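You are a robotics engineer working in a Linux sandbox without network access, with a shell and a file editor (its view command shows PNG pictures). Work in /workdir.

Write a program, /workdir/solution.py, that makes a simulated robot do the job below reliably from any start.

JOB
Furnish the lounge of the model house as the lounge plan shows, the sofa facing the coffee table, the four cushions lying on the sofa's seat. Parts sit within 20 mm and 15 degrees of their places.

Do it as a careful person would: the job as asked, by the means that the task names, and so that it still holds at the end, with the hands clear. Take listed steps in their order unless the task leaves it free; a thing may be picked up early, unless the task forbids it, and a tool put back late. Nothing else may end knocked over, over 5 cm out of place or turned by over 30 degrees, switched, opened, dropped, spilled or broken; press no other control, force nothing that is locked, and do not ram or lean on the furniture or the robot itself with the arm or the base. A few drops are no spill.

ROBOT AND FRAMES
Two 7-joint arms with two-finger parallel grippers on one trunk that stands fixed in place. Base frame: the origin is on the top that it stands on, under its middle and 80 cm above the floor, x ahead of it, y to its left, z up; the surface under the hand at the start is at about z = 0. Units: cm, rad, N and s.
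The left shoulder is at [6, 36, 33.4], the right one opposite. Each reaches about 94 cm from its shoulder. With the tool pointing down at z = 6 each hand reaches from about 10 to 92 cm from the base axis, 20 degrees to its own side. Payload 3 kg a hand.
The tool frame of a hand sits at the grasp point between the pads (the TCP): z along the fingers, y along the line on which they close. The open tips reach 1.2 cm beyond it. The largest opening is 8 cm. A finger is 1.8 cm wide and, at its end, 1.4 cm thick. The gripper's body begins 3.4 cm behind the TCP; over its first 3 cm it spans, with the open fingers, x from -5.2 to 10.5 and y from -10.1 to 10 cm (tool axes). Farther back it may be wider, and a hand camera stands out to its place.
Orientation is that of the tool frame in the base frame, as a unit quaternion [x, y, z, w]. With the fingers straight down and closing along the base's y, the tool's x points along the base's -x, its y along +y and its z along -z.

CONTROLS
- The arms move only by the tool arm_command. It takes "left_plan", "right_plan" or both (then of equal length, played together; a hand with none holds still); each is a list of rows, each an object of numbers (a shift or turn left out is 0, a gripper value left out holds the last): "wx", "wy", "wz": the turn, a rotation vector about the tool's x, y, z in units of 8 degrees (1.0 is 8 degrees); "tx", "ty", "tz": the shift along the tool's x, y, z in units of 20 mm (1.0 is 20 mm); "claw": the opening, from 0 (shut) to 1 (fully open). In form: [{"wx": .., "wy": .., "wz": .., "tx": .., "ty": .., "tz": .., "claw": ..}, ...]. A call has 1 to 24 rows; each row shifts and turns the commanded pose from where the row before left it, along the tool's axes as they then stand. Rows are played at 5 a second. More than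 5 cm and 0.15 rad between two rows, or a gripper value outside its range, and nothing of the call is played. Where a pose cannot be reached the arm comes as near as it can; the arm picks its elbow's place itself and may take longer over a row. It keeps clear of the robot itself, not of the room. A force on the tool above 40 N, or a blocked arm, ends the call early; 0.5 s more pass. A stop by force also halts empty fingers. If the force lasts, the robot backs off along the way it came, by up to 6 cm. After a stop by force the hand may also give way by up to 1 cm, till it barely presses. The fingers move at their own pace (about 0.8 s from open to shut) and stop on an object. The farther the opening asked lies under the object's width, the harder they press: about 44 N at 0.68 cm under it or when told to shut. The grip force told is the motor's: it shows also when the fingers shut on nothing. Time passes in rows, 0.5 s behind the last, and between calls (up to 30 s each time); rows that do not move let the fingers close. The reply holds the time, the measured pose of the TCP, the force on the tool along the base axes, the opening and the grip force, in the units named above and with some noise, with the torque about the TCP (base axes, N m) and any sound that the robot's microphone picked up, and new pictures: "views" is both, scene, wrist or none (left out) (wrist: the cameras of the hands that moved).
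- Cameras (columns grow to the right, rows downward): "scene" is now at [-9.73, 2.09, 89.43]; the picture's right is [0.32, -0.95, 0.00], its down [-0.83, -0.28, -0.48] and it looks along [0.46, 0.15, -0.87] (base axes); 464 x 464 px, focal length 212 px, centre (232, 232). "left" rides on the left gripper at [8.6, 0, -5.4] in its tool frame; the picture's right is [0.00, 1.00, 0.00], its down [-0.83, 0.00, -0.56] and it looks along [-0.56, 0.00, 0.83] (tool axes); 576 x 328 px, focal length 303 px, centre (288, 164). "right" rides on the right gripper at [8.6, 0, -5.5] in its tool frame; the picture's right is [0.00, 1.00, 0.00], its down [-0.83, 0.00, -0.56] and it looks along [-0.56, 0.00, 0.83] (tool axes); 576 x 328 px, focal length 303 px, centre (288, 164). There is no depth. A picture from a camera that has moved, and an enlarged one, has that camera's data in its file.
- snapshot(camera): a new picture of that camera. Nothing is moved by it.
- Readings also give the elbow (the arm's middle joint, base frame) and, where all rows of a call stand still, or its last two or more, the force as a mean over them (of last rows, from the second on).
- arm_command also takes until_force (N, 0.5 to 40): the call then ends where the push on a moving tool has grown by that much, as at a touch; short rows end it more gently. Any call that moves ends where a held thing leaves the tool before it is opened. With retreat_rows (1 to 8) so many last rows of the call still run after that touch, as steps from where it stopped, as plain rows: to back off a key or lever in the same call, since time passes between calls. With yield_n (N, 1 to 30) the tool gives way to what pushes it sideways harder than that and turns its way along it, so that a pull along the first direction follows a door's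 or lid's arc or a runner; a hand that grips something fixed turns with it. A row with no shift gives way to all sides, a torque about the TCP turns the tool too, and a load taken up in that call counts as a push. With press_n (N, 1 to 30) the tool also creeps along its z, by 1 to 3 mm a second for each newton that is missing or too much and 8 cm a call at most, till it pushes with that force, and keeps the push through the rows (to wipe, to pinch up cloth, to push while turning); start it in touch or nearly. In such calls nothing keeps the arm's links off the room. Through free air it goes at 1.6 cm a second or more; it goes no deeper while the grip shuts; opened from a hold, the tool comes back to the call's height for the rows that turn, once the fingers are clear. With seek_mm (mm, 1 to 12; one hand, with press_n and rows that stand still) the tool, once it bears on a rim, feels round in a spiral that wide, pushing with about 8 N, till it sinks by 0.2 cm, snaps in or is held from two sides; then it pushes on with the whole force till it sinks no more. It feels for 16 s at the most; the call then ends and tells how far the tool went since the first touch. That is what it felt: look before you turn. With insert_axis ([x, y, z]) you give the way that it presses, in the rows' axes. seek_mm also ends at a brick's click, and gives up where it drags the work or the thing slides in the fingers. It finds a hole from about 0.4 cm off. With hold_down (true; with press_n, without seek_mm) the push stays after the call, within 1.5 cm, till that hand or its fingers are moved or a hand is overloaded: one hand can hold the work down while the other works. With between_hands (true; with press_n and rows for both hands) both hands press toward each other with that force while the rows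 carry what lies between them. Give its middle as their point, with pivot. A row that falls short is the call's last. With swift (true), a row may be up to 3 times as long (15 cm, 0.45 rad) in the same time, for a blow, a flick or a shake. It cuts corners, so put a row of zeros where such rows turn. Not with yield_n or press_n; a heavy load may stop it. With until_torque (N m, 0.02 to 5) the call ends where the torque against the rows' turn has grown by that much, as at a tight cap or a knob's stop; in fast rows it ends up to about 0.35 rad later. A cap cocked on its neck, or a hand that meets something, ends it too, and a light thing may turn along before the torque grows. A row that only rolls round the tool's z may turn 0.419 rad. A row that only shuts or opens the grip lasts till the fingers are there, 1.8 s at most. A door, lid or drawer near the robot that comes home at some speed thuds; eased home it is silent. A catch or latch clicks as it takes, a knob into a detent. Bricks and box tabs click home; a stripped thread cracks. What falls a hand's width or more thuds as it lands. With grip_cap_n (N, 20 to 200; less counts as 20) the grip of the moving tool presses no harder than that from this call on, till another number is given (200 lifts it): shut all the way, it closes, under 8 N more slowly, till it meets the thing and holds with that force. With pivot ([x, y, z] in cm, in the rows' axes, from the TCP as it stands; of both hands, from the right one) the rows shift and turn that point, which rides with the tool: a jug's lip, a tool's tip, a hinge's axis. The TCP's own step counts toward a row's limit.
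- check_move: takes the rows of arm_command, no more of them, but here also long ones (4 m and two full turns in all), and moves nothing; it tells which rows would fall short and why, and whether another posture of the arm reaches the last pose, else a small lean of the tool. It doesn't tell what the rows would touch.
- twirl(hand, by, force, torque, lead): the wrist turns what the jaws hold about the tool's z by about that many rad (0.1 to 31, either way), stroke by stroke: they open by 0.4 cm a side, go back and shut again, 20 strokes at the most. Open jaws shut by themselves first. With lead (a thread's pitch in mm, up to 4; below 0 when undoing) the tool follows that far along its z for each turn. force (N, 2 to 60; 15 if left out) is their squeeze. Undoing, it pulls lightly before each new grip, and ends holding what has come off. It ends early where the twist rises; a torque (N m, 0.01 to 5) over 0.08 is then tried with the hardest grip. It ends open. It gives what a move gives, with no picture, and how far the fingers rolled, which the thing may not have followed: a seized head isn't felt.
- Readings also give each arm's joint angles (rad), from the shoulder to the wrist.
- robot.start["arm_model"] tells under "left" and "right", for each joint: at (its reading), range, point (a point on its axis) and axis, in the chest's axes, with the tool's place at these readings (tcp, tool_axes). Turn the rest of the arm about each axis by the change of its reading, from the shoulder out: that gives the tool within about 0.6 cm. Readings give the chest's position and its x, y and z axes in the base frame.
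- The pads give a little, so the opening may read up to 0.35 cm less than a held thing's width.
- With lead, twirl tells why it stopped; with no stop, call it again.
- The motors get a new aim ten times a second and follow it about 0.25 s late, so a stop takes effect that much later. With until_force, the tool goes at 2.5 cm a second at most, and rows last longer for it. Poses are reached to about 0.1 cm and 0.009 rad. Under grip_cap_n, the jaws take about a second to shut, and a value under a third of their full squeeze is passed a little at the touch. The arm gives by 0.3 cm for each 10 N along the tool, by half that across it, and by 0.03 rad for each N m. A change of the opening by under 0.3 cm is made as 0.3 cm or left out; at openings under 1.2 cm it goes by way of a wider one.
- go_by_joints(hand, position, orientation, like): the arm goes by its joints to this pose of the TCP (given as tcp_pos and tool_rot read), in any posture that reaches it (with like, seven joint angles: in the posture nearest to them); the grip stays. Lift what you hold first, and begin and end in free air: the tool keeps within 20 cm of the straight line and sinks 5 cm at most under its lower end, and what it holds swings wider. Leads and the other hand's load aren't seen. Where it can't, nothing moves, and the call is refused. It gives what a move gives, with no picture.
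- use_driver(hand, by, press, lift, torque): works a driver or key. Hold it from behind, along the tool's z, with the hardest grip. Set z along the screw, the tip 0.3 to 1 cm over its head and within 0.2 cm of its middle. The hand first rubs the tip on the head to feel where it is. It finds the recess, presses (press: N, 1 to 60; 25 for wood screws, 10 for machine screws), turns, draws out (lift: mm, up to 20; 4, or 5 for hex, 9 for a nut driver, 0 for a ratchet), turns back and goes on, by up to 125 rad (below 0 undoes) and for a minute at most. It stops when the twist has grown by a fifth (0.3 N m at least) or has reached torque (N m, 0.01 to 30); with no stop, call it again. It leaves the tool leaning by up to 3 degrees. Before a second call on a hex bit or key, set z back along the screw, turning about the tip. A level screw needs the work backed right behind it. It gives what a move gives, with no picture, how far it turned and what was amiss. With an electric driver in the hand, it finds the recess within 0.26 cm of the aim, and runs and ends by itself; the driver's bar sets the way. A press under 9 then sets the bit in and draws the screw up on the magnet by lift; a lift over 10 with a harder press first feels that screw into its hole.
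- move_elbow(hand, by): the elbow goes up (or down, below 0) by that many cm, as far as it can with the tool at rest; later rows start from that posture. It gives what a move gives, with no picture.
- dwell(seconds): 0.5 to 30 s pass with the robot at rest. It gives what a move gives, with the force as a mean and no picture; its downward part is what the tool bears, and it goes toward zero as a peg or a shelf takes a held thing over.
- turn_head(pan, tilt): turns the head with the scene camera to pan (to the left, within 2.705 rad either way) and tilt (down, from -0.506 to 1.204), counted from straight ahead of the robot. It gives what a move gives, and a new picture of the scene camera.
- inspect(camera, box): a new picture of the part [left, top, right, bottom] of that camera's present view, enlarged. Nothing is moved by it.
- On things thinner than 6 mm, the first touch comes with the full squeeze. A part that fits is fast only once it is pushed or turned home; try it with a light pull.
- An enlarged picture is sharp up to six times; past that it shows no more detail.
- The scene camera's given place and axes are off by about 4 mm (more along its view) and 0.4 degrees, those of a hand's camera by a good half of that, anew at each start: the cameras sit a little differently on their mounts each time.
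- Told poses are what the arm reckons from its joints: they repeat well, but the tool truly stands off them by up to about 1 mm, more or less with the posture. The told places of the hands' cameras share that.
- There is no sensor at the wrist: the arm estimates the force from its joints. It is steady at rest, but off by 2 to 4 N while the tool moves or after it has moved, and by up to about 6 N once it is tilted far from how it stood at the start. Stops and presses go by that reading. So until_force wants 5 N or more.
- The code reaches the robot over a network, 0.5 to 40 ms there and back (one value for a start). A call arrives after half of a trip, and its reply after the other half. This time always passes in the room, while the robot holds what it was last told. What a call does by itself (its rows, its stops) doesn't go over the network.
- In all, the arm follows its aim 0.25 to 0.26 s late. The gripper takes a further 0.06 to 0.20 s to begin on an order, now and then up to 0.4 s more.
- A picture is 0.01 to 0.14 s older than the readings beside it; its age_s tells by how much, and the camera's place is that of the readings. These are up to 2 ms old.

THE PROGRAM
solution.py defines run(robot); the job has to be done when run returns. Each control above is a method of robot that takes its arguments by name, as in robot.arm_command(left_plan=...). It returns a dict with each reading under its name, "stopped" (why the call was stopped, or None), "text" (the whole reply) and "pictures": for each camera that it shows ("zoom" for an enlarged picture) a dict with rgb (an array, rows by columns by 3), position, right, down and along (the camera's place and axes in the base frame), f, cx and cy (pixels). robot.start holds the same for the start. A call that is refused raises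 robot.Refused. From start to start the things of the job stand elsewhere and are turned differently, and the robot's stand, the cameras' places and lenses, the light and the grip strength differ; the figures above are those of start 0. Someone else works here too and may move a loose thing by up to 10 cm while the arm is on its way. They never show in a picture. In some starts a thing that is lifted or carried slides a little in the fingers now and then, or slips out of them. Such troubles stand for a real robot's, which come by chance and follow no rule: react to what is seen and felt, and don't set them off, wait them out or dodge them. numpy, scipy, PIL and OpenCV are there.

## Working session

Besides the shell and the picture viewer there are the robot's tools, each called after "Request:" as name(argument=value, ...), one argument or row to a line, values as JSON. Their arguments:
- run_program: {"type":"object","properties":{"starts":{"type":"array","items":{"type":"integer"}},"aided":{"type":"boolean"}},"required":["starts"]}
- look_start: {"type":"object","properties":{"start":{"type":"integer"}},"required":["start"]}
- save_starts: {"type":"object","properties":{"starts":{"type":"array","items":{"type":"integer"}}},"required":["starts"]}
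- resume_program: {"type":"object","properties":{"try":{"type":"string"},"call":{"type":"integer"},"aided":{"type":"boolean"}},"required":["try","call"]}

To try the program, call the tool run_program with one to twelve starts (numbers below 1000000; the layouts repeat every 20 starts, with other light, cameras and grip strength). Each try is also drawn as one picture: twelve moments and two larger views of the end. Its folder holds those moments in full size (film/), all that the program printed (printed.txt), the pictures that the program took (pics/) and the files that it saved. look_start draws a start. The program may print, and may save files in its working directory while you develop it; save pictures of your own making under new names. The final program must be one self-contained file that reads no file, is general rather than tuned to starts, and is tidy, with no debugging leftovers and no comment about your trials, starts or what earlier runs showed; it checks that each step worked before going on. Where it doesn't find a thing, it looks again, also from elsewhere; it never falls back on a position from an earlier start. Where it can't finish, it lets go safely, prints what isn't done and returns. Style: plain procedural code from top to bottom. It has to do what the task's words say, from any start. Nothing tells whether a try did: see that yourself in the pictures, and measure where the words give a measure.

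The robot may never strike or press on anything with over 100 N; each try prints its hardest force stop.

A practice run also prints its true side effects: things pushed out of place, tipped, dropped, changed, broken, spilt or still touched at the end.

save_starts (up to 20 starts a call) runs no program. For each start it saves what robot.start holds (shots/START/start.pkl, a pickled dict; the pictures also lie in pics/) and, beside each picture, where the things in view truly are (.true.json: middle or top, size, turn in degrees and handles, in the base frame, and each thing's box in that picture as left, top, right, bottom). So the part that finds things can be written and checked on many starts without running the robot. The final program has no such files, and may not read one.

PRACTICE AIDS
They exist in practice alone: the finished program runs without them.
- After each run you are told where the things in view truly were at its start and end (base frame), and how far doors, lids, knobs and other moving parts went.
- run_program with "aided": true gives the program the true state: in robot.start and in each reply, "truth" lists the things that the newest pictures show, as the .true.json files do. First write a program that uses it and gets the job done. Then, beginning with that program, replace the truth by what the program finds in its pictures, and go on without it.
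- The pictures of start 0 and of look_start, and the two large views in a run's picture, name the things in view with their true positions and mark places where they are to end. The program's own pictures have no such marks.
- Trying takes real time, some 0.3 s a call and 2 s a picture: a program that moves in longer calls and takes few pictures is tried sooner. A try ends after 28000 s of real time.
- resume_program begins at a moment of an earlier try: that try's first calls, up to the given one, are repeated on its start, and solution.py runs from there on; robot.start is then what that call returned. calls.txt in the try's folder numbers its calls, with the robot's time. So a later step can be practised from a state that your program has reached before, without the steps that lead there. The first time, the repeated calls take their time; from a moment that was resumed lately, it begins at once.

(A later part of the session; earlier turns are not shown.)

View /workdir/runs/002_start1/pics/000_scene.png

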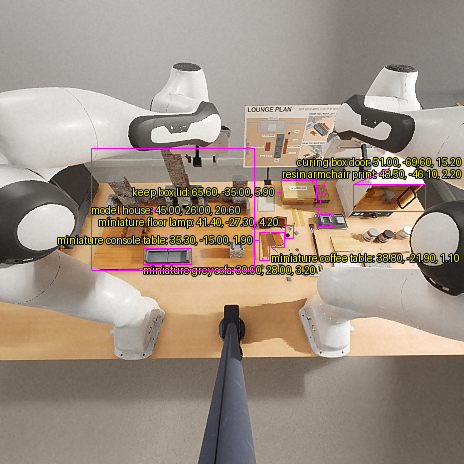

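```bash
cd /workdir; cat > show_true.py <<'E'
import json,sys,pickle
for s in range(20):
    T={}
    st=pickle.load(open(f'shots/{s}/start.pkl','rb'))
    print('==',s,'L',st['left_tcp_pos'],'R',st['right_tcp_pos'],'head',st['head pan, tilt'],'cam',st['pictures']['scene']['position'],st['pictures']['scene']['f'],st['pictures']['left']['f'],st['pictures']['right']['f'], st['chest position'])
    d=json.load(open(f'shots/{s}/pics/000_scene.true.json'))
    for t in sorted(d['things'],key=lambda t:t['name']):
        print('   ',t['name'],t['centre'],t.get('size'),t.get('yaw'),t.get('foot_top_z'))
E
python3 show_true.py | head -330
```

```text
== 0 L [44.05, 37.48, 38.95] R [65.88, -8.4, 29.77] head [0.323, 1.065] cam [-9.73  2.09 89.43] 211.9 302.8 302.8 [0.01, -0.0, 33.4]
    floor veneer strip [52.3, -11.7, 0.1] [11.0, 2.1, 0.2] 4.0 [0.0, 0.2]
    floor veneer strip [52.0, -15.7, 0.1] [11.0, 2.1, 0.2] 2.0 [0.0, 0.2]
    keep box lid [65.6, -15.0, 5.9] None None None
    miniature armchair [48.0, -4.5, 1.8] [4.6, 5.4, 3.6] -10.0 [0.0, 3.6]
    miniature armchair [47.5, 3.5, 1.8] [4.6, 5.4, 3.6] 5.0 [0.0, 3.6]
    miniature box tree [59.7, 36.3, 12.8] [1.1, 1.1, 1.2] -90.0 [12.2, 13.4]
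    miniature coffee table [39.2, -7.4, 1.1] [3.8, 6.8, 2.1] 11.0 [0.0, 2.1]
    miniature console table [37.3, 5.3, 1.9] [2.4, 12.4, 3.7] -90.0 [0.0, 3.7]
    miniature floor lamp [33.0, -1.8, 4.2] [2.2, 2.2, 8.3] -157.0 [0.0, 8.3]
    miniature grey sofa [30.0, 48.0, 3.2] [5.8, 19.4, 3.9] 0.0 [1.2, 5.2]
    miniature log [58.9, 37.8, 4.7] [1.4, 2.6, 1.0] -90.0 [4.1, 5.2]
    miniature rug [62.4, 1.2, 0.1] None None None
    model house [45.0, 46.0, 20.6] [72.0, 40.0, 41.2] -90.0 [0.0, 41.2]
    resin armchair print [48.5, -26.1, 2.2] [4.6, 5.4, 3.6] 0.0 [0.4, 4.0]
    sanding block [66.0, -28.5, 1.5] [11.0, 6.2, 3.0] 0.0 [0.0, 3.0]
    wooden keep box [66.0, -15.0, 2.8] [16.0, 12.0, 5.5] -90.0 [0.0, 5.5]
== 1 L [52.59, 10.07, 37.04] R [49.46, -40.93, 37.45] head [-0.014, 1.038] cam [-9.22 -0.09 89.61] 212.5 302.8 302.8 [-0.03, 0.02, 33.39]
    curing box door [51.0, -69.6, 15.2] None None None
    keep box lid [65.6, -35.0, 5.9] None None None
    miniature box tree [59.7, 16.3, 12.8] [1.1, 1.1, 1.2] -90.0 [12.2, 13.4]
    miniature coffee table [38.8, -21.9, 1.1] [3.8, 6.8, 2.1] -77.0 [0.0, 2.1]
    miniature console table [35.3, -15.0, 1.9] [2.4, 12.4, 3.7] -88.0 [0.0, 3.7]
    miniature floor lamp [41.4, -27.3, 4.2] [2.2, 2.2, 8.3] -176.0 [0.0, 8.3]
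    miniature grey sofa [30.0, 28.0, 3.2] [5.8, 19.4, 3.9] 0.0 [1.2, 5.2]
    miniature log [58.9, 17.8, 4.7] [1.4, 2.6, 1.0] -90.0 [4.1, 5.2]
    miniature log [58.7, 17.0, 4.4] [1.2, 2.8, 1.0] -90.0 [3.9, 5.0]
    miniature log [59.0, 18.5, 4.4] [1.2, 2.6, 0.9] -90.0 [4.0, 4.9]
    miniature log [59.0, 16.5, 3.4] [1.2, 2.8, 0.9] -90.0 [2.9, 3.8]
    miniature log [58.7, 18.4, 3.5] [1.3, 2.6, 0.9] -90.0 [3.1, 4.0]
    miniature log [58.9, 19.0, 3.4] [1.2, 2.7, 0.9] -90.0 [2.9, 3.8]
    miniature potted palm [47.0, -30.6, 1.1] [2.1, 1.7, 2.1] 5.0 [0.0, 2.1]
    model house [45.0, 26.0, 20.6] [72.0, 40.0, 41.2] -90.0 [0.0, 41.2]
    resin armchair print [48.5, -46.1, 2.2] [4.6, 5.4, 3.6] 0.0 [0.4, 4.0]
== 2 L [68.51, 11.78, 32.03] R [47.77, -26.39, 38.86] head [0.026, 1.086] cam [-9.54  0.18 89.29] 221.6 302.8 302.8 [0.0, -0.01, 33.41]
    floor veneer strip [52.0, -32.5, 0.1] [11.0, 2.1, 0.2] 0.0 [0.0, 0.2]
    floor veneer strip [52.0, -35.7, 0.1] [11.0, 2.1, 0.2] 2.0 [0.0, 0.2]
    keep box lid [65.5, -35.0, 5.9] None None None
    miniature armchair [48.0, -24.5, 1.8] [4.6, 5.4, 3.6] -10.0 [0.0, 3.6]
    miniature armchair [47.5, -16.5, 1.8] [4.6, 5.4, 3.6] 5.0 [0.0, 3.6]
    miniature coffee table [39.8, -26.2, 1.1] [3.8, 6.8, 2.1] -121.0 [0.0, 2.1]
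    miniature console table [36.8, -12.8, 1.9] [2.4, 12.4, 3.7] -91.0 [0.0, 3.7]
    miniature cushion [47.5, -31.6, 0.6] [2.1, 2.1, 0.8] -167.0 [0.1, 1.0]
    miniature floor lamp [54.4, -26.4, 4.2] [2.2, 2.2, 8.3] 108.0 [0.0, 8.3]
    miniature grey sofa [30.0, 28.0, 3.2] [5.8, 19.4, 3.9] 0.0 [1.2, 5.2]
    miniature rug [62.4, -18.8, 0.1] None None None
    model house [45.0, 26.0, 20.6] [72.0, 40.0, 41.2] -90.0 [0.0, 41.2]
    resin armchair print [48.5, -46.1, 2.2] [4.6, 5.4, 3.6] 0.0 [0.4, 4.0]
    soft dusting brush [37.5, -39.6, 0.5] [20.0, 2.6, 1.1] -1.0 [0.0, 1.1]
    wooden keep box [66.0, -35.0, 2.8] [16.0, 12.0, 5.5] -90.0 [0.0, 5.5]
== 3 L [43.89, 54.45, 32.12] R [57.92, 3.64, 33.79] head [0.492, 1.03] cam [-9.97  3.24 89.67] 185.0 302.8 302.8 [-0.01, 0.01, 33.41]
    keep box lid [65.6, -5.0, 5.9] None None None
    miniature box tree [59.7, 46.3, 12.8] [1.1, 1.1, 1.2] -90.0 [12.2, 13.4]
    miniature coffee table [39.9, 5.1, 1.1] [3.8, 6.8, 2.1] -80.0 [0.0, 2.1]
    miniature console table [35.3, 14.4, 1.9] [2.4, 12.4, 3.7] -84.0 [0.0, 3.7]
    miniature dining chair [45.9, 70.9, 3.5] [3.7, 2.5, 4.5] -91.0 [1.2, 5.7]
    miniature dining chair [42.4, 71.0, 3.5] [3.7, 2.5, 4.5] -90.0 [1.2, 5.7]
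    miniature dining chair [39.0, 70.8, 3.5] [3.7, 2.5, 4.5] -90.0 [1.2, 5.7]
    miniature floor lamp [30.5, -5.2, 4.2] [2.2, 2.2, 8.3] 108.0 [0.0, 8.3]
    miniature grey sofa [30.0, 58.0, 3.2] [5.8, 19.4, 3.9] 0.0 [1.2, 5.2]
    miniature log [58.9, 47.8, 4.7] [1.4, 2.6, 1.0] -90.0 [4.1, 5.2]
    miniature log [59.0, 48.5, 4.4] [1.2, 2.6, 0.9] -90.0 [4.0, 4.9]
    miniature log [58.7, 47.0, 4.4] [1.2, 2.8, 1.0] -90.0 [3.9, 5.0]
    miniature log [58.7, 48.4, 3.5] [1.3, 2.6, 0.9] -90.0 [3.1, 4.0]
    miniature log [58.9, 49.0, 3.4] [1.2, 2.7, 0.9] -90.0 [2.9, 3.8]
    miniature log [59.0, 46.5, 3.4] [1.2, 2.8, 0.9] -90.0 [2.9, 3.8]
    model house [45.0, 56.0, 20.6] [72.0, 40.0, 41.2] -90.0 [0.0, 41.2]
== 4 L [66.34, 14.75, 32.94] R [58.97, -37.12, 29.17] head [0.038, 1.131] cam [-9.85  0.24 89.01] 211.0 302.8 302.8 [0.0, 0.0, 33.42]
    floor veneer strip [52.0, -35.7, 0.1] [11.0, 2.1, 0.2] 2.0 [0.0, 0.2]
    floor veneer strip [52.0, -32.5, 0.1] [11.0, 2.1, 0.2] 0.0 [0.0, 0.2]
    keep box lid [65.5, -35.0, 5.9] None None None
    miniature armchair [48.0, -24.5, 1.8] [4.6, 5.4, 3.6] -10.0 [0.0, 3.6]
    miniature coffee table [35.1, -21.5, 1.1] [3.8, 6.8, 2.1] -90.0 [0.0, 2.1]
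    miniature console table [35.0, -16.2, 1.9] [2.4, 12.4, 3.7] -92.0 [0.0, 3.7]
    miniature floor lamp [42.4, -25.6, 4.2] [2.2, 2.2, 8.3] 79.0 [0.0, 8.3]
    miniature grey sofa [30.0, 28.0, 3.2] [5.8, 19.4, 3.9] 0.0 [1.2, 5.2]
    miniature rug [62.4, -18.8, 0.1] None None None
    model house [45.0, 26.0, 20.6] [72.0, 40.0, 41.2] -90.0 [0.0, 41.2]
    resin armchair print [48.5, -46.1, 2.2] [4.6, 5.4, 3.6] 0.0 [0.4, 4.0]
    resin footstool print [48.5, -53.6, 1.5] [3.4, 3.4, 2.2] 0.0 [0.4, 2.6]
    sanding block [66.0, -48.5, 1.5] [11.0, 6.2, 3.0] 0.0 [0.0, 3.0]
    soft dusting brush [37.5, -39.6, 0.5] [20.0, 2.6, 1.1] -1.0 [0.0, 1.1]
    steel drip tray [48.5, -49.6, 0.6] [15.0, 9.0, 1.2] -90.0 [0.0, 1.2]
    wooden keep box [66.0, -35.0, 2.8] [16.0, 12.0, 5.5] -90.0 [0.0, 5.5]
== 5 L [68.25, 12.5, 32.43] R [59.01, -32.1, 32.0] head [-0.017, 1.068] cam [-9.42 -0.12 89.4 ] 216.1 302.8 302.8 [-0.0, 0.0, 33.42]
    floor veneer strip [52.0, -32.5, 0.1] [11.0, 2.1, 0.2] 0.0 [0.0, 0.2]
    floor veneer strip [52.0, -35.7, 0.1] [11.0, 2.1, 0.2] 2.0 [0.0, 0.2]
    keep box lid [65.6, -35.0, 5.9] None None None
    miniature armchair [48.0, -24.5, 1.8] [4.6, 5.4, 3.6] -10.0 [0.0, 3.6]
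    miniature armchair [47.5, -16.5, 1.8] [4.6, 5.4, 3.6] 5.0 [0.0, 3.6]
    miniature coffee table [37.7, -20.0, 1.1] [3.8, 6.8, 2.1] -72.0 [0.0, 2.1]
    miniature console table [33.2, -13.3, 1.9] [2.4, 12.4, 3.7] -94.0 [0.0, 3.7]
    miniature floor lamp [32.5, -34.2, 4.2] [2.2, 2.2, 8.3] -7.0 [0.0, 8.3]
    miniature grey sofa [30.0, 28.0, 3.2] [5.8, 19.4, 3.9] 0.0 [1.2, 5.2]
    miniature rug [62.4, -18.8, 0.1] None None None
    model house [45.0, 26.0, 20.6] [72.0, 40.0, 41.2] -90.0 [0.0, 41.2]
    resin armchair print [48.5, -46.1, 2.2] [4.6, 5.4, 3.6] 0.0 [0.4, 4.0]
    sanding block [66.0, -48.5, 1.5] [11.0, 6.2, 3.0] 0.0 [0.0, 3.0]
    soft dusting brush [37.5, -39.6, 0.5] [20.0, 2.6, 1.1] -1.0 [0.0, 1.1]
    steel drip tray [48.5, -49.6, 0.6] [15.0, 9.0, 1.2] -90.0 [0.0, 1.2]
    wooden keep box [66.0, -35.0, 2.8] [16.0, 12.0, 5.5] -90.0 [0.0, 5.5]
== 6 L [42.34, 36.64, 34.56] R [53.46, -0.58, 39.46] head [0.387, 1.054] cam [-9.82  2.52 89.5 ] 214.3 302.8 302.8 [0.0, -0.01, 33.38]
    keep box lid [65.6, -10.0, 5.9] None None None
    miniature armchair [48.0, 0.5, 1.8] [4.6, 5.4, 3.6] -10.0 [0.0, 3.6]
    miniature armchair [47.5, 8.5, 1.8] [4.6, 5.4, 3.6] 5.0 [0.0, 3.6]
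    miniature box tree [59.7, 41.3, 12.8] [1.1, 1.1, 1.2] -90.0 [12.2, 13.4]
    miniature coffee table [39.6, 3.4, 1.1] [3.8, 6.8, 2.1] -105.0 [0.0, 2.1]
    miniature console table [30.6, 9.9, 1.9] [2.4, 12.4, 3.7] -81.0 [0.0, 3.7]
    miniature cushion [50.0, -5.6, 0.4] [2.1, 2.1, 0.8] -24.0 [0.0, 0.9]
    miniature floor lamp [23.4, -3.3, 4.2] [2.2, 2.2, 8.3] 88.0 [0.0, 8.3]
    miniature grey sofa [30.0, 53.0, 3.2] [5.8, 19.4, 3.9] 0.0 [1.2, 5.2]
    miniature log [58.9, 42.8, 4.7] [1.4, 2.6, 1.0] -90.0 [4.1, 5.2]
    miniature log [58.7, 42.0, 4.4] [1.2, 2.8, 1.0] -90.0 [3.9, 5.0]
    miniature log [59.0, 43.5, 4.4] [1.2, 2.6, 0.9] -90.0 [4.0, 4.9]
    miniature log [58.7, 43.4, 3.5] [1.3, 2.6, 0.9] -90.0 [3.1, 4.0]
    miniature log [59.0, 41.5, 3.4] [1.2, 2.8, 0.9] -90.0 [2.9, 3.8]
    miniature log [58.9, 44.0, 3.4] [1.2, 2.7, 0.9] -90.0 [2.9, 3.8]
    model house [45.0, 51.0, 20.6] [72.0, 40.0, 41.2] -90.0 [0.0, 41.2]
== 7 L [51.17, 38.82, 38.09] R [48.53, -2.46, 33.73] head [0.422, 0.979] cam [-9.47  2.95 90.02] 179.6 302.8 302.8 [-0.0, 0.01, 33.4]
    floor veneer strip [52.0, -12.5, 0.1] [11.0, 2.1, 0.2] 0.0 [0.0, 0.2]
    floor veneer strip [52.0, -15.7, 0.1] [11.0, 2.1, 0.2] 2.0 [0.0, 0.2]
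    keep box lid [65.6, -15.0, 5.9] None None None
    miniature armchair [48.0, -4.5, 1.8] [4.6, 5.4, 3.6] -10.0 [0.0, 3.6]
    miniature armchair [47.5, 3.5, 1.8] [4.6, 5.4, 3.6] 5.0 [0.0, 3.6]
    miniature box tree [59.7, 36.3, 12.8] [1.1, 1.1, 1.2] -90.0 [12.2, 13.4]
    miniature coffee table [33.8, 0.3, 1.1] [3.8, 6.8, 2.1] -101.0 [0.0, 2.1]
    miniature console table [35.5, 5.6, 1.9] [2.4, 12.4, 3.7] -90.0 [0.0, 3.7]
    miniature floor lamp [24.5, -0.6, 4.2] [2.2, 2.2, 8.3] 58.0 [0.0, 8.3]
    miniature grey sofa [30.0, 48.0, 3.2] [5.8, 19.4, 3.9] 0.0 [1.2, 5.2]
    miniature log [58.9, 37.8, 4.7] [1.4, 2.6, 1.0] -90.0 [4.1, 5.2]
    miniature log [58.7, 37.0, 4.4] [1.2, 2.8, 1.0] -90.0 [3.9, 5.0]
    miniature log [59.0, 38.5, 4.4] [1.2, 2.6, 0.9] -90.0 [4.0, 4.9]
    miniature log [58.9, 39.0, 3.4] [1.2, 2.7, 0.9] -90.0 [2.9, 3.8]
    miniature log [59.0, 36.5, 3.4] [1.2, 2.8, 0.9] -90.0 [2.9, 3.8]
    model house [45.0, 46.0, 20.6] [72.0, 40.0, 41.2] -90.0 [0.0, 41.2]
== 8 L [51.67, 15.56, 29.89] R [49.92, -28.79, 37.66] head [0.072, 1.117] cam [-9.76  0.46 89.1 ] 201.3 302.8 302.8 [0.0, -0.03, 33.39]
    keep box lid [65.5, -35.0, 5.9] None None None
    miniature armchair [48.0, -24.5, 1.8] [4.6, 5.4, 3.6] -10.0 [0.0, 3.6]
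    miniature box tree [59.7, 16.3, 12.8] [1.1, 1.1, 1.2] -90.0 [12.2, 13.4]
    miniature coffee table [35.9, -21.7, 1.1] [3.8, 6.8, 2.1] -98.0 [0.0, 2.1]
    miniature console table [35.2, -16.0, 1.9] [2.4, 12.4, 3.7] -86.0 [0.0, 3.7]
    miniature dining chair [45.9, 40.9, 3.5] [3.7, 2.5, 4.5] -91.0 [1.2, 5.7]
    miniature floor lamp [46.5, -30.8, 4.3] [2.2, 2.2, 8.3] 83.0 [0.1, 8.5]
    miniature grey sofa [30.0, 28.0, 3.2] [5.8, 19.4, 3.9] 0.0 [1.2, 5.2]
    miniature log [58.9, 17.8, 4.7] [1.4, 2.6, 1.0] -90.0 [4.1, 5.2]
    miniature log [58.7, 17.0, 4.4] [1.2, 2.8, 1.0] -90.0 [3.9, 5.0]
    miniature log [59.0, 18.5, 4.4] [1.2, 2.6, 0.9] -90.0 [4.0, 4.9]
    miniature log [58.7, 18.4, 3.5] [1.3, 2.6, 0.9] -90.0 [3.1, 4.0]
    miniature log [58.7, 17.7, 3.4] [1.2, 2.6, 1.0] -90.0 [2.9, 3.9]
    miniature log [59.0, 16.5, 3.4] [1.2, 2.8, 0.9] -90.0 [2.9, 3.8]
    miniature log [58.9, 19.0, 3.4] [1.2, 2.7, 0.9] -90.0 [2.9, 3.8]
    model house [45.0, 26.0, 20.6] [72.0, 40.0, 41.2] -90.0 [0.0, 41.2]
== 9 L [41.96, 55.04, 39.83] R [59.16, 8.49, 32.11] head [0.422, 1.073] cam [-10.03   2.68  89.37] 212.2 302.8 302.8 [-0.02, -0.01, 33.4]
    floor veneer strip [47.0, -7.5, 0.1] [11.0, 2.1, 0.2] 0.0 [0.0, 0.2]
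    keep box lid [60.6, -10.0, 5.9] None None None
    miniature armchair [42.5, 8.5, 1.8] [4.6, 5.4, 3.6] 5.0 [0.0, 3.6]
    miniature armchair [43.0, 0.5, 1.8] [4.6, 5.4, 3.6] -10.0 [0.0, 3.6]
    miniature box tree [54.7, 41.3, 12.8] [1.1, 1.1, 1.2] -90.0 [12.2, 13.4]
    miniature coffee table [33.4, 2.3, 1.1] [3.8, 6.8, 2.1] 84.0 [0.0, 2.1]
    miniature console table [30.8, 10.3, 1.9] [2.4, 12.4, 3.7] -94.0 [0.0, 3.7]
    miniature dining chair [40.9, 65.9, 3.5] [3.7, 2.5, 4.5] -91.0 [1.2, 5.7]
    miniature dining chair [37.4, 66.0, 3.5] [3.7, 2.5, 4.5] -90.0 [1.2, 5.7]
    miniature dining chair [34.0, 65.8, 3.5] [3.7, 2.5, 4.5] -90.0 [1.2, 5.7]
    miniature dining table [37.8, 69.4, 3.4] [6.9, 15.5, 4.2] -90.0 [1.2, 5.5]
    miniature floor lamp [20.6, 12.0, 4.2] [2.2, 2.2, 8.3] 78.0 [0.0, 8.3]
    miniature grey sofa [25.0, 53.0, 3.2] [5.8, 19.4, 3.9] 0.0 [1.2, 5.2]
    miniature rug [57.4, 6.2, 0.1] None None None
    model house [40.0, 51.0, 20.6] [72.0, 40.0, 41.2] -90.0 [0.0, 41.2]
    wooden keep box [61.0, -10.0, 2.8] [16.0, 12.0, 5.5] -90.0 [0.0, 5.5]
== 10 L [46.38, 34.58, 32.28] R [48.1, -6.39, 36.5] head [0.375, 1.051] cam [-9.76  2.45 89.53] 220.5 302.8 302.8 [0.0, 0.01, 33.4]
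    keep box lid [65.6, -15.0, 5.9] None None None
    miniature armchair [48.0, -4.5, 1.8] [4.6, 5.4, 3.6] -10.0 [0.0, 3.6]
    miniature armchair [47.5, 3.5, 1.8] [4.6, 5.4, 3.6] 5.0 [0.0, 3.6]
    miniature box tree [59.7, 36.3, 12.8] [1.1, 1.1, 1.2] -90.0 [12.2, 13.4]
    miniature coffee table [39.1, -2.2, 1.1] [3.8, 6.8, 2.1] 8.0 [0.0, 2.1]
    miniature console table [36.4, 6.0, 1.9] [2.4, 12.4, 3.7] -98.0 [0.0, 3.7]
    miniature floor lamp [33.6, -3.6, 4.2] [2.2, 2.2, 8.3] -12.0 [0.0, 8.3]
    miniature grey sofa [30.0, 48.0, 3.2] [5.8, 19.4, 3.9] 0.0 [1.2, 5.2]
    miniature log [58.9, 37.8, 4.7] [1.4, 2.6, 1.0] -90.0 [4.1, 5.2]
    miniature log [58.7, 37.0, 4.4] [1.2, 2.8, 1.0] -90.0 [3.9, 5.0]
    miniature log [59.0, 38.5, 4.4] [1.2, 2.6, 0.9] -90.0 [4.0, 4.9]
    miniature log [58.7, 38.4, 3.5] [1.3, 2.6, 0.9] -90.0 [3.1, 4.0]
    miniature log [59.0, 36.5, 3.4] [1.2, 2.8, 0.9] -90.0 [2.9, 3.8]
    miniature log [58.9, 39.0, 3.4] [1.2, 2.7, 0.9] -90.0 [2.9, 3.8]
    miniature potted palm [45.5, -14.7, 0.7] [2.1, 1.7, 2.1] 99.0 [-0.5, 1.9]
    model house [45.0, 46.0, 20.6] [72.0, 40.0, 41.2] -90.0 [0.0, 41.2]
== 11 L [45.49, 49.48, 33.79] R [58.22, 3.91, 37.59] head [0.531, 0.92] cam [-9.52  3.81 90.45] 202.8 302.8 302.8 [-0.02, 0.01, 33.41]
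    keep box lid [60.6, -5.0, 5.9] None None None
    miniature box tree [54.7, 46.3, 12.8] [1.1, 1.1, 1.2] -90.0 [12.2, 13.4]
    miniature coffee table [35.0, 5.5, 1.1] [3.8, 6.8, 2.1] -80.0 [0.0, 2.1]
    miniature console table [29.5, 15.3, 1.9] [2.4, 12.4, 3.7] -105.0 [0.0, 3.7]
    miniature dining chair [40.9, 70.9, 3.5] [3.7, 2.5, 4.5] -91.0 [1.2, 5.7]
    miniature floor lamp [34.5, -5.3, 4.2] [2.2, 2.2, 8.3] -74.0 [0.0, 8.3]
    miniature grey sofa [25.0, 58.0, 3.2] [5.8, 19.4, 3.9] 0.0 [1.2, 5.2]
    miniature log [53.9, 47.8, 4.7] [1.4, 2.6, 1.0] -90.0 [4.1, 5.2]
    miniature log [53.7, 47.0, 4.4] [1.2, 2.8, 1.0] -90.0 [3.9, 5.0]
    miniature log [54.0, 48.5, 4.4] [1.2, 2.6, 0.9] -90.0 [4.0, 4.9]
    miniature log [53.7, 48.4, 3.5] [1.3, 2.6, 0.9] -90.0 [3.1, 4.0]
    miniature log [53.9, 49.0, 3.4] [1.2, 2.7, 0.9] -90.0 [2.9, 3.8]
    miniature log [54.0, 46.5, 3.4] [1.2, 2.8, 0.9] -90.0 [2.9, 3.8]
    miniature rug [57.4, 11.2, 0.1] None None None
    model house [40.0, 56.0, 20.6] [72.0, 40.0, 41.2] -90.0 [0.0, 41.2]
    wooden keep box [61.0, -5.0, 2.8] [16.0, 12.0, 5.5] -90.0 [0.0, 5.5]
== 12 L [47.55, 9.58, 29.44] R [52.94, -40.28, 37.97] head [-0.07, 1.201] cam [-10.38  -0.39  88.6 ] 213.9 302.8 302.8 [0.0, 0.01, 33.4]
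    curing box door [51.0, -69.6, 15.2] None None None
    keep box lid [65.5, -35.0, 5.9] None None None
    miniature box tree [59.7, 16.3, 12.8] [1.1, 1.1, 1.2] -90.0 [12.2, 13.4]
    miniature coffee table [39.3, -22.0, 1.1] [3.8, 6.8, 2.1] -25.0 [0.0, 2.1]
    miniature console table [34.5, -13.7, 1.9] [2.4, 12.4, 3.7] -85.0 [0.0, 3.7]
    miniature floor lamp [41.7, -32.1, 4.2] [2.2, 2.2, 8.3] 156.0 [0.0, 8.3]
    miniature grey sofa [30.0, 28.0, 3.2] [5.8, 19.4, 3.9] 0.0 [1.2, 5.2]
    miniature log [58.7, 17.0, 4.4] [1.2, 2.8, 1.0] -90.0 [3.9, 5.0]
    miniature log [58.9, 17.8, 4.7] [1.4, 2.6, 1.0] -90.0 [4.1, 5.2]
    miniature log [59.0, 18.5, 4.4] [1.2, 2.6, 0.9] -90.0 [4.0, 4.9]
    miniature log [59.0, 16.5, 3.4] [1.2, 2.8, 0.9] -90.0 [2.9, 3.8]
    miniature log [58.7, 18.4, 3.5] [1.3, 2.6, 0.9] -90.0 [3.1, 4.0]
    miniature log [58.7, 17.7, 3.4] [1.2, 2.6, 1.0] -90.0 [2.9, 3.9]
    miniature log [58.9, 19.0, 3.4] [1.2, 2.7, 0.9] -90.0 [2.9, 3.8]
    model house [45.0, 26.0, 20.6] [72.0, 40.0, 41.2] -90.0 [0.0, 41.2]
    resin armchair print [48.5, -46.1, 2.2] [4.6, 5.4, 3.6] 0.0 [0.4, 4.0]
== 13 L [54.23, 13.95, 32.46] R [49.87, -26.08, 30.28] head [-0.077, 1.136] cam [-9.91 -0.47 88.97] 192.4 302.8 302.8 [-0.01, 0.01, 33.39]
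    keep box lid [65.6, -35.0, 5.9] None None None
    miniature armchair [48.0, -24.5, 1.8] [4.6, 5.4, 3.6] -10.0 [0.0, 3.6]
    miniature armchair [47.5, -16.5, 1.8] [4.6, 5.4, 3.6] 5.0 [0.0, 3.6]
    miniature box tree [59.7, 16.3, 12.8] [1.1, 1.1, 1.2] -90.0 [12.2, 13.4]
    miniature coffee table [40.2, -24.2, 1.1] [3.8, 6.8, 2.1] -92.0 [0.0, 2.1]
    miniature console table [37.1, -14.1, 1.9] [2.4, 12.4, 3.7] -99.0 [0.0, 3.7]
    miniature cushion [45.5, -30.5, 0.5] [2.1, 2.1, 0.8] 117.0 [-0.2, 1.2]
    miniature floor lamp [27.5, -17.4, 4.2] [2.2, 2.2, 8.3] -121.0 [0.0, 8.3]
    miniature grey sofa [30.0, 28.0, 3.2] [5.8, 19.4, 3.9] 0.0 [1.2, 5.2]
    miniature log [58.9, 17.8, 4.7] [1.4, 2.6, 1.0] -90.0 [4.1, 5.2]
    miniature log [58.7, 17.0, 4.4] [1.2, 2.8, 1.0] -90.0 [3.9, 5.0]
    miniature log [59.0, 18.5, 4.4] [1.2, 2.6, 0.9] -90.0 [4.0, 4.9]
    miniature log [58.7, 18.4, 3.5] [1.3, 2.6, 0.9] -90.0 [3.1, 4.0]
    miniature log [59.0, 16.5, 3.4] [1.2, 2.8, 0.9] -90.0 [2.9, 3.8]
    miniature log [58.9, 19.0, 3.4] [1.2, 2.7, 0.9] -90.0 [2.9, 3.8]
    model house [45.0, 26.0, 20.6] [72.0, 40.0, 41.2] -90.0 [0.0, 41.2]
== 14 L [55.63, 6.52, 33.6] R [48.76, -37.53, 32.31] head [0.08, 1.072] cam [-9.46  0.53 89.38] 197.8 302.8 302.8 [0.0, 0.0, 33.42]
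    floor veneer strip [52.0, -35.7, 0.1] [11.0, 2.1, 0.2] 2.0 [0.0, 0.2]
    floor veneer strip [52.0, -32.5, 0.1] [11.0, 2.1, 0.2] 0.0 [0.0, 0.2]
    keep box lid [65.6, -35.0, 5.9] None None None
    miniature armchair [48.0, -24.5, 1.8] [4.6, 5.4, 3.6] -10.0 [0.0, 3.6]
    miniature box tree [59.7, 16.3, 12.8] [1.1, 1.1, 1.2] -90.0 [12.2, 13.4]
    miniature coffee table [36.0, -21.5, 1.1] [3.8, 6.8, 2.1] -93.0 [0.0, 2.1]
    miniature console table [35.4, -14.5, 1.9] [2.4, 12.4, 3.7] -74.0 [0.0, 3.7]
    miniature floor lamp [24.5, -26.7, 4.2] [2.2, 2.2, 8.3] -151.0 [0.0, 8.3]
    miniature grey sofa [30.0, 28.0, 3.2] [5.8, 19.4, 3.9] 0.0 [1.2, 5.2]
    miniature log [58.7, 17.0, 4.4] [1.2, 2.8, 1.0] -90.0 [3.9, 5.0]
    miniature log [58.9, 17.8, 4.7] [1.4, 2.6, 1.0] -90.0 [4.1, 5.2]
    miniature log [59.0, 18.5, 4.4] [1.2, 2.6, 0.9] -90.0 [4.0, 4.9]
    miniature log [58.7, 18.4, 3.5] [1.3, 2.6, 0.9] -90.0 [3.1, 4.0]
    model house [45.0, 26.0, 20.6] [72.0, 40.0, 41.2] -90.0 [0.0, 41.2]
    resin armchair print [48.5, -46.1, 2.2] [4.6, 5.4, 3.6] 0.0 [0.4, 4.0]
    soft dusting brush [37.5, -39.6, 0.5] [20.0, 2.6, 1.1] -1.0 [0.0, 1.1]
== 15 L [46.79, 12.78, 34.78] R [48.23, -34.6, 37.72] head [0.035, 0.89] cam [-8.32  0.27 90.69] 181.6 302.8 302.8 [0.01, 0.0, 33.42]
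    floor veneer strip [52.0, -35.7, 0.1] [11.0, 2.1, 0.2] 2.0 [0.0, 0.2]
    keep box lid [65.6, -35.0, 5.9] None None None
    miniature armchair [48.0, -24.5, 1.8] [4.6, 5.4, 3.6] -10.0 [0.0, 3.6]
    miniature box tree [59.7, 16.3, 12.8] [1.1, 1.1, 1.2] -90.0 [12.2, 13.4]
    miniature coffee table [38.9, -21.8, 1.1] [3.8, 6.8, 2.1] -91.0 [0.0, 2.1]
    miniature console table [32.7, -15.8, 1.9] [2.4, 12.4, 3.7] -89.0 [0.0, 3.7]
    miniature floor lamp [45.7, -31.7, 4.2] [2.2, 2.2, 8.3] 35.0 [0.0, 8.5]
    miniature grey sofa [30.0, 28.0, 3.2] [5.8, 19.4, 3.9] 0.0 [1.2, 5.2]
    miniature log [58.9, 17.8, 4.7] [1.4, 2.6, 1.0] -90.0 [4.1, 5.2]
    miniature log [58.7, 17.0, 4.4] [1.2, 2.8, 1.0] -90.0 [3.9, 5.0]
    miniature log [59.0, 18.5, 4.4] [1.2, 2.6, 0.9] -90.0 [4.0, 4.9]
    miniature log [58.7, 18.4, 3.5] [1.3, 2.6, 0.9] -90.0 [3.1, 4.0]
    miniature log [59.0, 16.5, 3.4] [1.2, 2.8, 0.9] -90.0 [2.9, 3.8]
    miniature log [58.9, 19.0, 3.4] [1.2, 2.7, 0.9] -90.0 [2.9, 3.8]
    model house [45.0, 26.0, 20.6] [72.0, 40.0, 41.2] -90.0 [0.0, 41.2]
    resin armchair print [48.5, -46.1, 2.2] [4.6, 5.4, 3.6] 0.0 [0.4, 4.0]
== 16 L [55.22, 9.26, 34.09] R [50.64, -29.35, 30.52] head [0.005, 1.112] cam [-9.710e+00  4.000e-02  8.913e+01] 210.3 302.8 302.8 [0.0, -0.02, 33.39]
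    floor veneer strip [52.0, -32.5, 0.1] [11.0, 2.1, 0.2] 0.0 [0.0, 0.2]
    floor veneer strip [52.0, -35.7, 0.1] [11.0, 2.1, 0.2] 2.0 [0.0, 0.2]
    keep box lid [65.5, -35.0, 5.9] None None None
    miniature armchair [48.0, -24.5, 1.8] [4.6, 5.4, 3.6] -10.0 [0.0, 3.6]
    miniature armchair [47.5, -16.5, 1.8] [4.6, 5.4, 3.6] 5.0 [0.0, 3.6]
    miniature box tree [59.7, 16.3, 12.8] [1.1, 1.1, 1.2] -90.0 [12.2, 13.4]
    miniature coffee table [38.7, -22.5, 1.1] [3.8, 6.8, 2.1] 17.0 [0.0, 2.1]
    miniature console table [36.6, -15.0, 1.9] [2.4, 12.4, 3.7] -89.0 [0.0, 3.7]
    miniature floor lamp [41.5, -33.1, 4.2] [2.2, 2.2, 8.3] 6.0 [0.0, 8.3]
    miniature grey sofa [30.0, 28.0, 3.2] [5.8, 19.4, 3.9] 0.0 [1.2, 5.2]
    miniature log [58.9, 17.8, 4.7] [1.4, 2.6, 1.0] -90.0 [4.1, 5.2]
    miniature log [58.7, 17.0, 4.4] [1.2, 2.8, 1.0] -90.0 [3.9, 5.0]
    miniature log [59.0, 18.5, 4.4] [1.2, 2.6, 0.9] -90.0 [4.0, 4.9]
    miniature log [58.7, 18.4, 3.5] [1.3, 2.6, 0.9] -90.0 [3.1, 4.0]
    miniature log [58.9, 19.0, 3.4] [1.2, 2.7, 0.9] -90.0 [2.9, 3.8]
    model house [45.0, 26.0, 20.6] [72.0, 40.0, 41.2] -90.0 [0.0, 41.2]
== 17 L [58.52, 9.8, 39.69] R [55.51, -37.08, 30.37] head [0.098, 0.932] cam [-8.6   0.72 90.36] 220.4 302.8 302.8 [-0.01, -0.0, 33.39]
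    floor veneer strip [52.0, -35.7, 0.1] [11.0, 2.1, 0.2] 2.0 [0.0, 0.2]
    floor veneer strip [52.0, -32.5, 0.1] [11.0, 2.1, 0.2] 0.0 [0.0, 0.2]
    keep box lid [65.6, -35.0, 5.9] None None None
    miniature armchair [48.0, -24.5, 1.8] [4.6, 5.4, 3.6] -10.0 [0.0, 3.6]
    miniature box tree [59.7, 16.3, 12.8] [1.1, 1.1, 1.2] -90.0 [12.2, 13.4]
    miniature coffee table [49.5, -32.6, 1.1] [3.8, 6.8, 2.1] 179.0 [0.0, 2.3]
    miniature console table [36.8, -13.5, 1.9] [2.4, 12.4, 3.7] -90.0 [0.0, 3.7]
    miniature floor lamp [37.1, -35.1, 4.2] [2.2, 2.2, 8.3] 18.0 [0.0, 8.3]
    miniature grey sofa [30.0, 28.0, 3.2] [5.8, 19.4, 3.9] 0.0 [1.2, 5.2]
    miniature log [58.9, 17.8, 4.7] [1.4, 2.6, 1.0] -90.0 [4.1, 5.2]
    resin armchair print [48.5, -46.1, 2.2] [4.6, 5.4, 3.6] 0.0 [0.4, 4.0]
    resin footstool print [48.5, -53.6, 1.5] [3.4, 3.4, 2.2] 0.0 [0.4, 2.6]
    sanding block [66.0, -48.5, 1.5] [11.0, 6.2, 3.0] 0.0 [0.0, 3.0]
    soft dusting brush [37.5, -39.6, 0.5] [20.0, 2.6, 1.1] -1.0 [0.0, 1.1]
    steel drip tray [48.5, -49.6, 0.6] [15.0, 9.0, 1.2] -90.0 [0.0, 1.2]
    wooden keep box [66.0, -35.0, 2.8] [16.0, 12.0, 5.5] -90.0 [0.0, 5.5]
== 18 L [40.11, 53.91, 31.82] R [48.09, 6.23, 38.95] head [0.649, 0.935] cam [-10.08   4.49  90.34] 195.1 302.8 302.8 [0.01, -0.02, 33.39]
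    keep box lid [65.6, 5.0, 5.9] None None None
    miniature armchair [48.0, 15.5, 1.8] [4.6, 5.4, 3.6] -10.0 [0.0, 3.6]
    miniature box tree [59.7, 56.3, 12.8] [1.1, 1.1, 1.2] -90.0 [12.2, 13.4]
    miniature coffee table [33.3, 18.5, 1.1] [3.8, 6.8, 2.1] -89.0 [0.0, 2.1]
    miniature console table [35.8, 24.7, 1.9] [2.4, 12.4, 3.7] -85.0 [0.0, 3.7]
    miniature dining chair [39.0, 80.8, 3.5] [3.7, 2.5, 4.5] -90.0 [1.2, 5.7]
    miniature floor lamp [46.4, 9.5, 4.2] [2.2, 2.2, 8.3] -177.0 [0.0, 8.5]
    miniature grey sofa [30.0, 68.0, 3.2] [5.8, 19.4, 3.9] 0.0 [1.2, 5.2]
    miniature log [58.9, 57.8, 4.7] [1.4, 2.6, 1.0] -90.0 [4.1, 5.2]
    miniature log [58.7, 57.0, 4.4] [1.2, 2.8, 1.0] -90.0 [3.9, 5.0]
    miniature log [59.0, 58.5, 4.4] [1.2, 2.6, 0.9] -90.0 [4.0, 4.9]
    miniature log [58.7, 58.4, 3.5] [1.3, 2.6, 0.9] -90.0 [3.1, 4.0]
    miniature log [59.0, 56.5, 3.4] [1.2, 2.8, 0.9] -90.0 [2.9, 3.8]
    miniature log [58.9, 59.0, 3.4] [1.2, 2.7, 0.9] -90.0 [2.9, 3.8]
    model house [45.0, 66.0, 20.6] [72.0, 40.0, 41.2] -90.0 [0.0, 41.2]
    resin armchair print [48.5, -6.1, 2.2] [4.6, 5.4, 3.6] 0.0 [0.4, 4.0]
== 19 L [46.97, 51.33, 34.61] R [57.29, 7.4, 34.16] head [0.52, 1.014] cam [-9.98  3.45 89.78] 220.9 302.8 302.8 [-0.02, -0.01, 33.41]
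    floor veneer strip [52.0, 2.5, 0.1] [11.0, 2.1, 0.2] 0.0 [0.0, 0.2]
    keep box lid [65.6, 0.0, 5.9] None None None
    miniature armchair [48.0, 10.5, 1.8] [4.6, 5.4, 3.6] -10.0 [0.0, 3.6]
    miniature box tree [59.7, 51.3, 12.8] [1.1, 1.1, 1.2] -90.0 [12.2, 13.4]
    miniature coffee table [40.8, 8.0, 1.1] [3.8, 6.8, 2.1] 12.0 [0.0, 2.1]
    miniature console table [32.6, 18.2, 1.9] [2.4, 12.4, 3.7] -109.0 [0.0, 3.7]
    miniature floor lamp [32.2, 0.7, 4.2] [2.2, 2.2, 8.3] -175.0 [0.0, 8.3]
```

```bash
cd /workdir; mkdir -p dev; cat > dev/lib0.py <<'E'
import numpy as np, cv2, pickle
from scipy.spatial.transform import Rotation as Rot

def pose(r,h):
    return np.array(r[h+'_tcp_pos'],float), Rot.from_quat(r[h+'_tool_rot'])
def down(yaw=0.0,pitch=0.0):
    return Rot.from_euler('z',yaw,degrees=True)*Rot.from_euler('y',pitch,degrees=True)*Rot.from_quat([0,1,0,0])
def rows_to(p,R,p2,R2,step=4.5,turn=0.14,claw=None):
    rv=(R.inv()*R2).as_rotvec()
    n=int(max(1,np.ceil(np.linalg.norm(p2-p)/step),np.ceil(np.linalg.norm(rv)/turn)))
    rows=[]
    for i in range(n):
        Ri=R*Rot.from_rotvec(rv*i/n)
        t=Ri.inv().apply((p2-p)/n)/2.0
        w=np.degrees(rv/n)/8
        row=dict(tx=t[0],ty=t[1],tz=t[2],wx=w[0],wy=w[1],wz=w[2])
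        row={k:float(v) for k,v in row.items()}
        if claw is not None: row['claw']=claw
        rows.append(row)
    return rows
class S: pass
st=S()
def go(robot,h,p2,R2,views=None,**kw):
    p,R=pose(st.r,h)
    rows=rows_to(p,R,np.array(p2,float),R2,**kw)
    while rows:
        part,rows=rows[:24],rows[24:]
        a={h+'_plan':part}
        if views and not rows: a['views']=views
        st.r=robot.arm_command(**a)
        if st.r['stopped']: print('STOP',st.r['stopped'])
    p,R=pose(st.r,h)
    print(h,'at',p,'err',np.round(np.linalg.norm(p-p2),2),np.round((R.inv()*R2).magnitude(),3),st.r[h+'_joint angles'],st.r[h+'_elbow'])
    return st.r
E
cat dev/lib0.py > solution.py; cat >> solution.py <<'E'
def run(robot):
    st.r=robot.start
    print([m for m in dir(robot) if not m.startswith('_')])
    go(robot,'right',[45,-45,40],down())
    r=robot.snapshot(camera='scene')
    print(r['text'])
    r=robot.inspect(camera='scene',box=[235,95,355,175])
    print(r['text']); print({k:v for k,v in r['pictures']['zoom'].items() if k!='rgb'},r['pictures']['zoom']['rgb'].shape)
    r=robot.inspect(camera='scene',box=[240,185,330,275])
    r=robot.inspect(camera='scene',box=[80,140,260,280])
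    go(robot,'right',[55,-30,30],down(0,-20),views='wrist')
    r=robot.inspect(camera='right',box=[144,82,432,246])
    print(r['text']); print({k:v for k,v in r['pictures']['zoom'].items() if k!='rgb'},r['pictures']['zoom']['rgb'].shape)
    go(robot,'right',[35,-25,25],down(0,34),views='wrist')
    go(robot,'left',[35,20,35],down(0,25),views='wrist')
    print(st.r['text'])
    print(st.r.get('truth'))
E
```

```text
(no output)
```

Request:
run_program(
  starts=[1],
  aided=true,
)

```text
start 1: the program ran to its end; ended at 6 s after 9 calls; force stops 0; side effects: none; picture: runs/003_start1/film.png
truly, at the start (base frame, cm): miniature grey sofa middle [30.0, 28.0, 3.2], turned 0.0 degrees; miniature console table middle [35.3, -15.0, 1.9], turned -88.0 degrees; miniature potted palm middle [47.0, -30.6, 1.1], turned 5.0 degrees; miniature floor lamp middle [41.4, -27.3, 4.2], turned -176.0 degrees; miniature coffee table middle [38.8, -21.9, 1.1], turned -77.0 degrees; miniature box tree middle [59.7, 16.3, 12.8], turned -90.0 degrees; miniature log middle [58.9, 17.8, 4.7], turned -90.0 degrees; miniature log middle [58.7, 17.0, 4.4], turned -90.0 degrees; model house middle [45.0, 26.0, 20.6], turned -90.0 degrees; miniature log middle [59.0, 18.5, 4.4], turned -90.0 degrees; miniature log middle [59.0, 16.5, 3.4], turned -90.0 degrees; miniature log middle [58.7, 18.4, 3.5], turned -90.0 degrees; miniature log middle [58.9, 19.0, 3.4], turned -90.0 degrees; resin armchair print middle [48.5, -46.1, 2.2], turned 0.0 degrees; keep box lid middle [65.6, -35.0, 5.9], turned to -0.0 degrees (shut 0.0, open 105.0); curing box door middle [51.0, -69.6, 15.2], turned to 0.0 degrees (shut 0.0, open 115.0)
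truly, at the end (base frame, cm): miniature grey sofa middle [30.0, 28.0, 3.2], turned 0.0 degrees; miniature cushion middle [25.5, -13.8, 0.4], turned 143.0 degrees; miniature cushion middle [42.5, -31.7, 0.4], turned -59.0 degrees; miniature cushion middle [19.8, -24.7, 0.4], turned -88.0 degrees; miniature cushion middle [25.7, -22.0, 0.4], turned 98.0 degrees; miniature console table middle [35.3, -15.0, 1.9], turned -88.0 degrees; miniature potted palm middle [47.0, -30.6, 1.1], turned 5.0 degrees; miniature floor lamp middle [41.4, -27.3, 4.2], turned -176.0 degrees; miniature coffee table middle [38.8, -21.9, 1.1], turned -77.0 degrees; miniature vase middle [33.5, -27.0, 0.9], turned -90.0 degrees; miniature fruit bowl middle [33.5, -30.5, 0.4], turned -90.0 degrees; miniature book middle [28.0, -26.0, 0.2], turned -105.0 degrees; miniature book middle [28.6, -28.7, 0.2], turned -80.0 degrees; miniature book middle [28.0, -31.4, 0.2], turned -55.0 degrees; miniature armchair middle [48.0, -24.5, 1.8], turned -10.0 degrees; miniature armchair middle [47.5, -16.5, 1.8], turned 5.0 degrees
truly, parts that move: keep box lid turns from 0 (shut) to 105 (open) degrees: -0 at the start, -0 to -0 on the way, -0 at the end; curing box door turns from 0 (shut) to 115 (open) degrees: 0 at the start, 0 to 0 on the way, 0 at the end
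ght_joint angles: [0.063, -0.255, 0.202, 2.539, 0.183, 1.429, 0.159]
right_elbow: [5.7, -34.4, 66.0]
left joints allow a turn about the tool's z of: [5.236, -2.793]
chest position: [-0.03, 0.02, 33.39]
chest axes: [[1.0, 0.0, 0.0], [0.0, 1.0, 0.0], [0.0, 0.0, 1.0]]
head pan, tilt: [-0.014, 1.038]
[{'name': 'miniature grey sofa', 'centre': [30.0, 28.0, 3.2], 'size': [5.8, 19.4, 3.9], 'yaw': 0.0, 'tilt': 0, 'foot_top_z': [1.2, 5.2]}, {'name': 'miniature cushion', 'centre': [25.5, -13.8, 0.4], 'size': [2.1, 2.1, 0.8], 'yaw': 143.0, 'tilt': 0, 'foot_top_z': [0.0, 0.8]}, {'name': 'miniature cushion', 'centre': [42.5, -31.7, 0.4], 'size': [2.1, 2.1, 0.8], 'yaw': -59.0, 'tilt': 0, 'foot_top_z': [0.0, 0.8]}, {'name': 'miniature cushion', 'centre': [19.8, -24.7, 0.4], 'size': [2.1, 2.1, 0.8], 'yaw': -88.0, 'tilt': 0, 'foot_top_z': [0.0, 0.8]}, {'name': 'miniature cushion', 'centre': [25.7, -22.0, 0.4], 'size': [2.1, 2.1, 0.8], 'yaw': 98.0, 'tilt': 0, 'foot_top_z': [0.0, 0.8]}, {'name': 'miniature console table', 'centre': [35.3, -15.0, 1.9], 'size': [2.4, 12.4, 3.7], 'yaw': -88.0, 'tilt': 0, 'foot_top_z': [0.0, 3.7]}, {'name': 'miniature potted palm', 'centre': [47.0, -30.6, 1.1], 'size': [2.1, 1.7, 2.1], 'yaw': 5.0, 'tilt': 0, 'foot_top_z': [0.0, 2.1]}, {'name': 'miniature floor lamp', 'centre': [41.4, -27.3, 4.2], 'size': [2.2, 2.2, 8.3], 'yaw': -176.0, 'tilt': 0, 'foot_top_z': [0.0, 8.3]}, {'name': 'miniature coffee table', 'centre': [38.8, -21.9, 1.1], 'size': [3.8, 6.8, 2.1], 'yaw': -77.0, 'tilt': 0, 'foot_top_z': [0.0, 2.1]}, {'name': 'miniature vase', 'centre': [33.5, -27.0, 0.9], 'size': [1.0, 1.0, 1.7], 'yaw': -90.0, 'tilt': 0, 'foot_top_z': [0.0, 1.7]}, {'name': 'miniature fruit bowl', 'centre': [33.5, -30.5, 0.4], 'size': [1.8, 1.8, 0.8], 'yaw': -90.0, 'tilt': 0, 'foot_top_z':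 [0.0, 0.8]}, {'name': 'miniature book', 'centre': [28.0, -26.0, 0.2], 'size': [1.2, 1.6, 0.4], 'yaw': -105.0, 'tilt': 0, 'foot_top_z': [0.0, 0.4]}, {'name': 'miniature book', 'centre': [28.6, -28.7, 0.2], 'size': [1.2, 1.6, 0.4], 'yaw': -80.0, 'tilt': 0, 'foot_top_z': [0.0, 0.4]}, {'name': 'miniature book', 'centre': [28.0, -31.4, 0.2], 'size': [1.2, 1.6, 0.4], 'yaw': -55.0, 'tilt': 0, 'foot_top_z': [0.0, 0.4]}, {'name': 'miniature armchair', 'centre': [48.0, -24.5, 1.8], 'size': [4.6, 5.4, 3.6], 'yaw': -10.0, 'tilt': 0, 'foot_top_z': [0.0, 3.6]}, {'name': 'miniature armchair', 'centre': [47.5, -16.5, 1.8], 'size': [4.6, 5.4, 3.6], 'yaw': 5.0, 'tilt': 0, 'foot_top_z': [0.0, 3.6]}]
```

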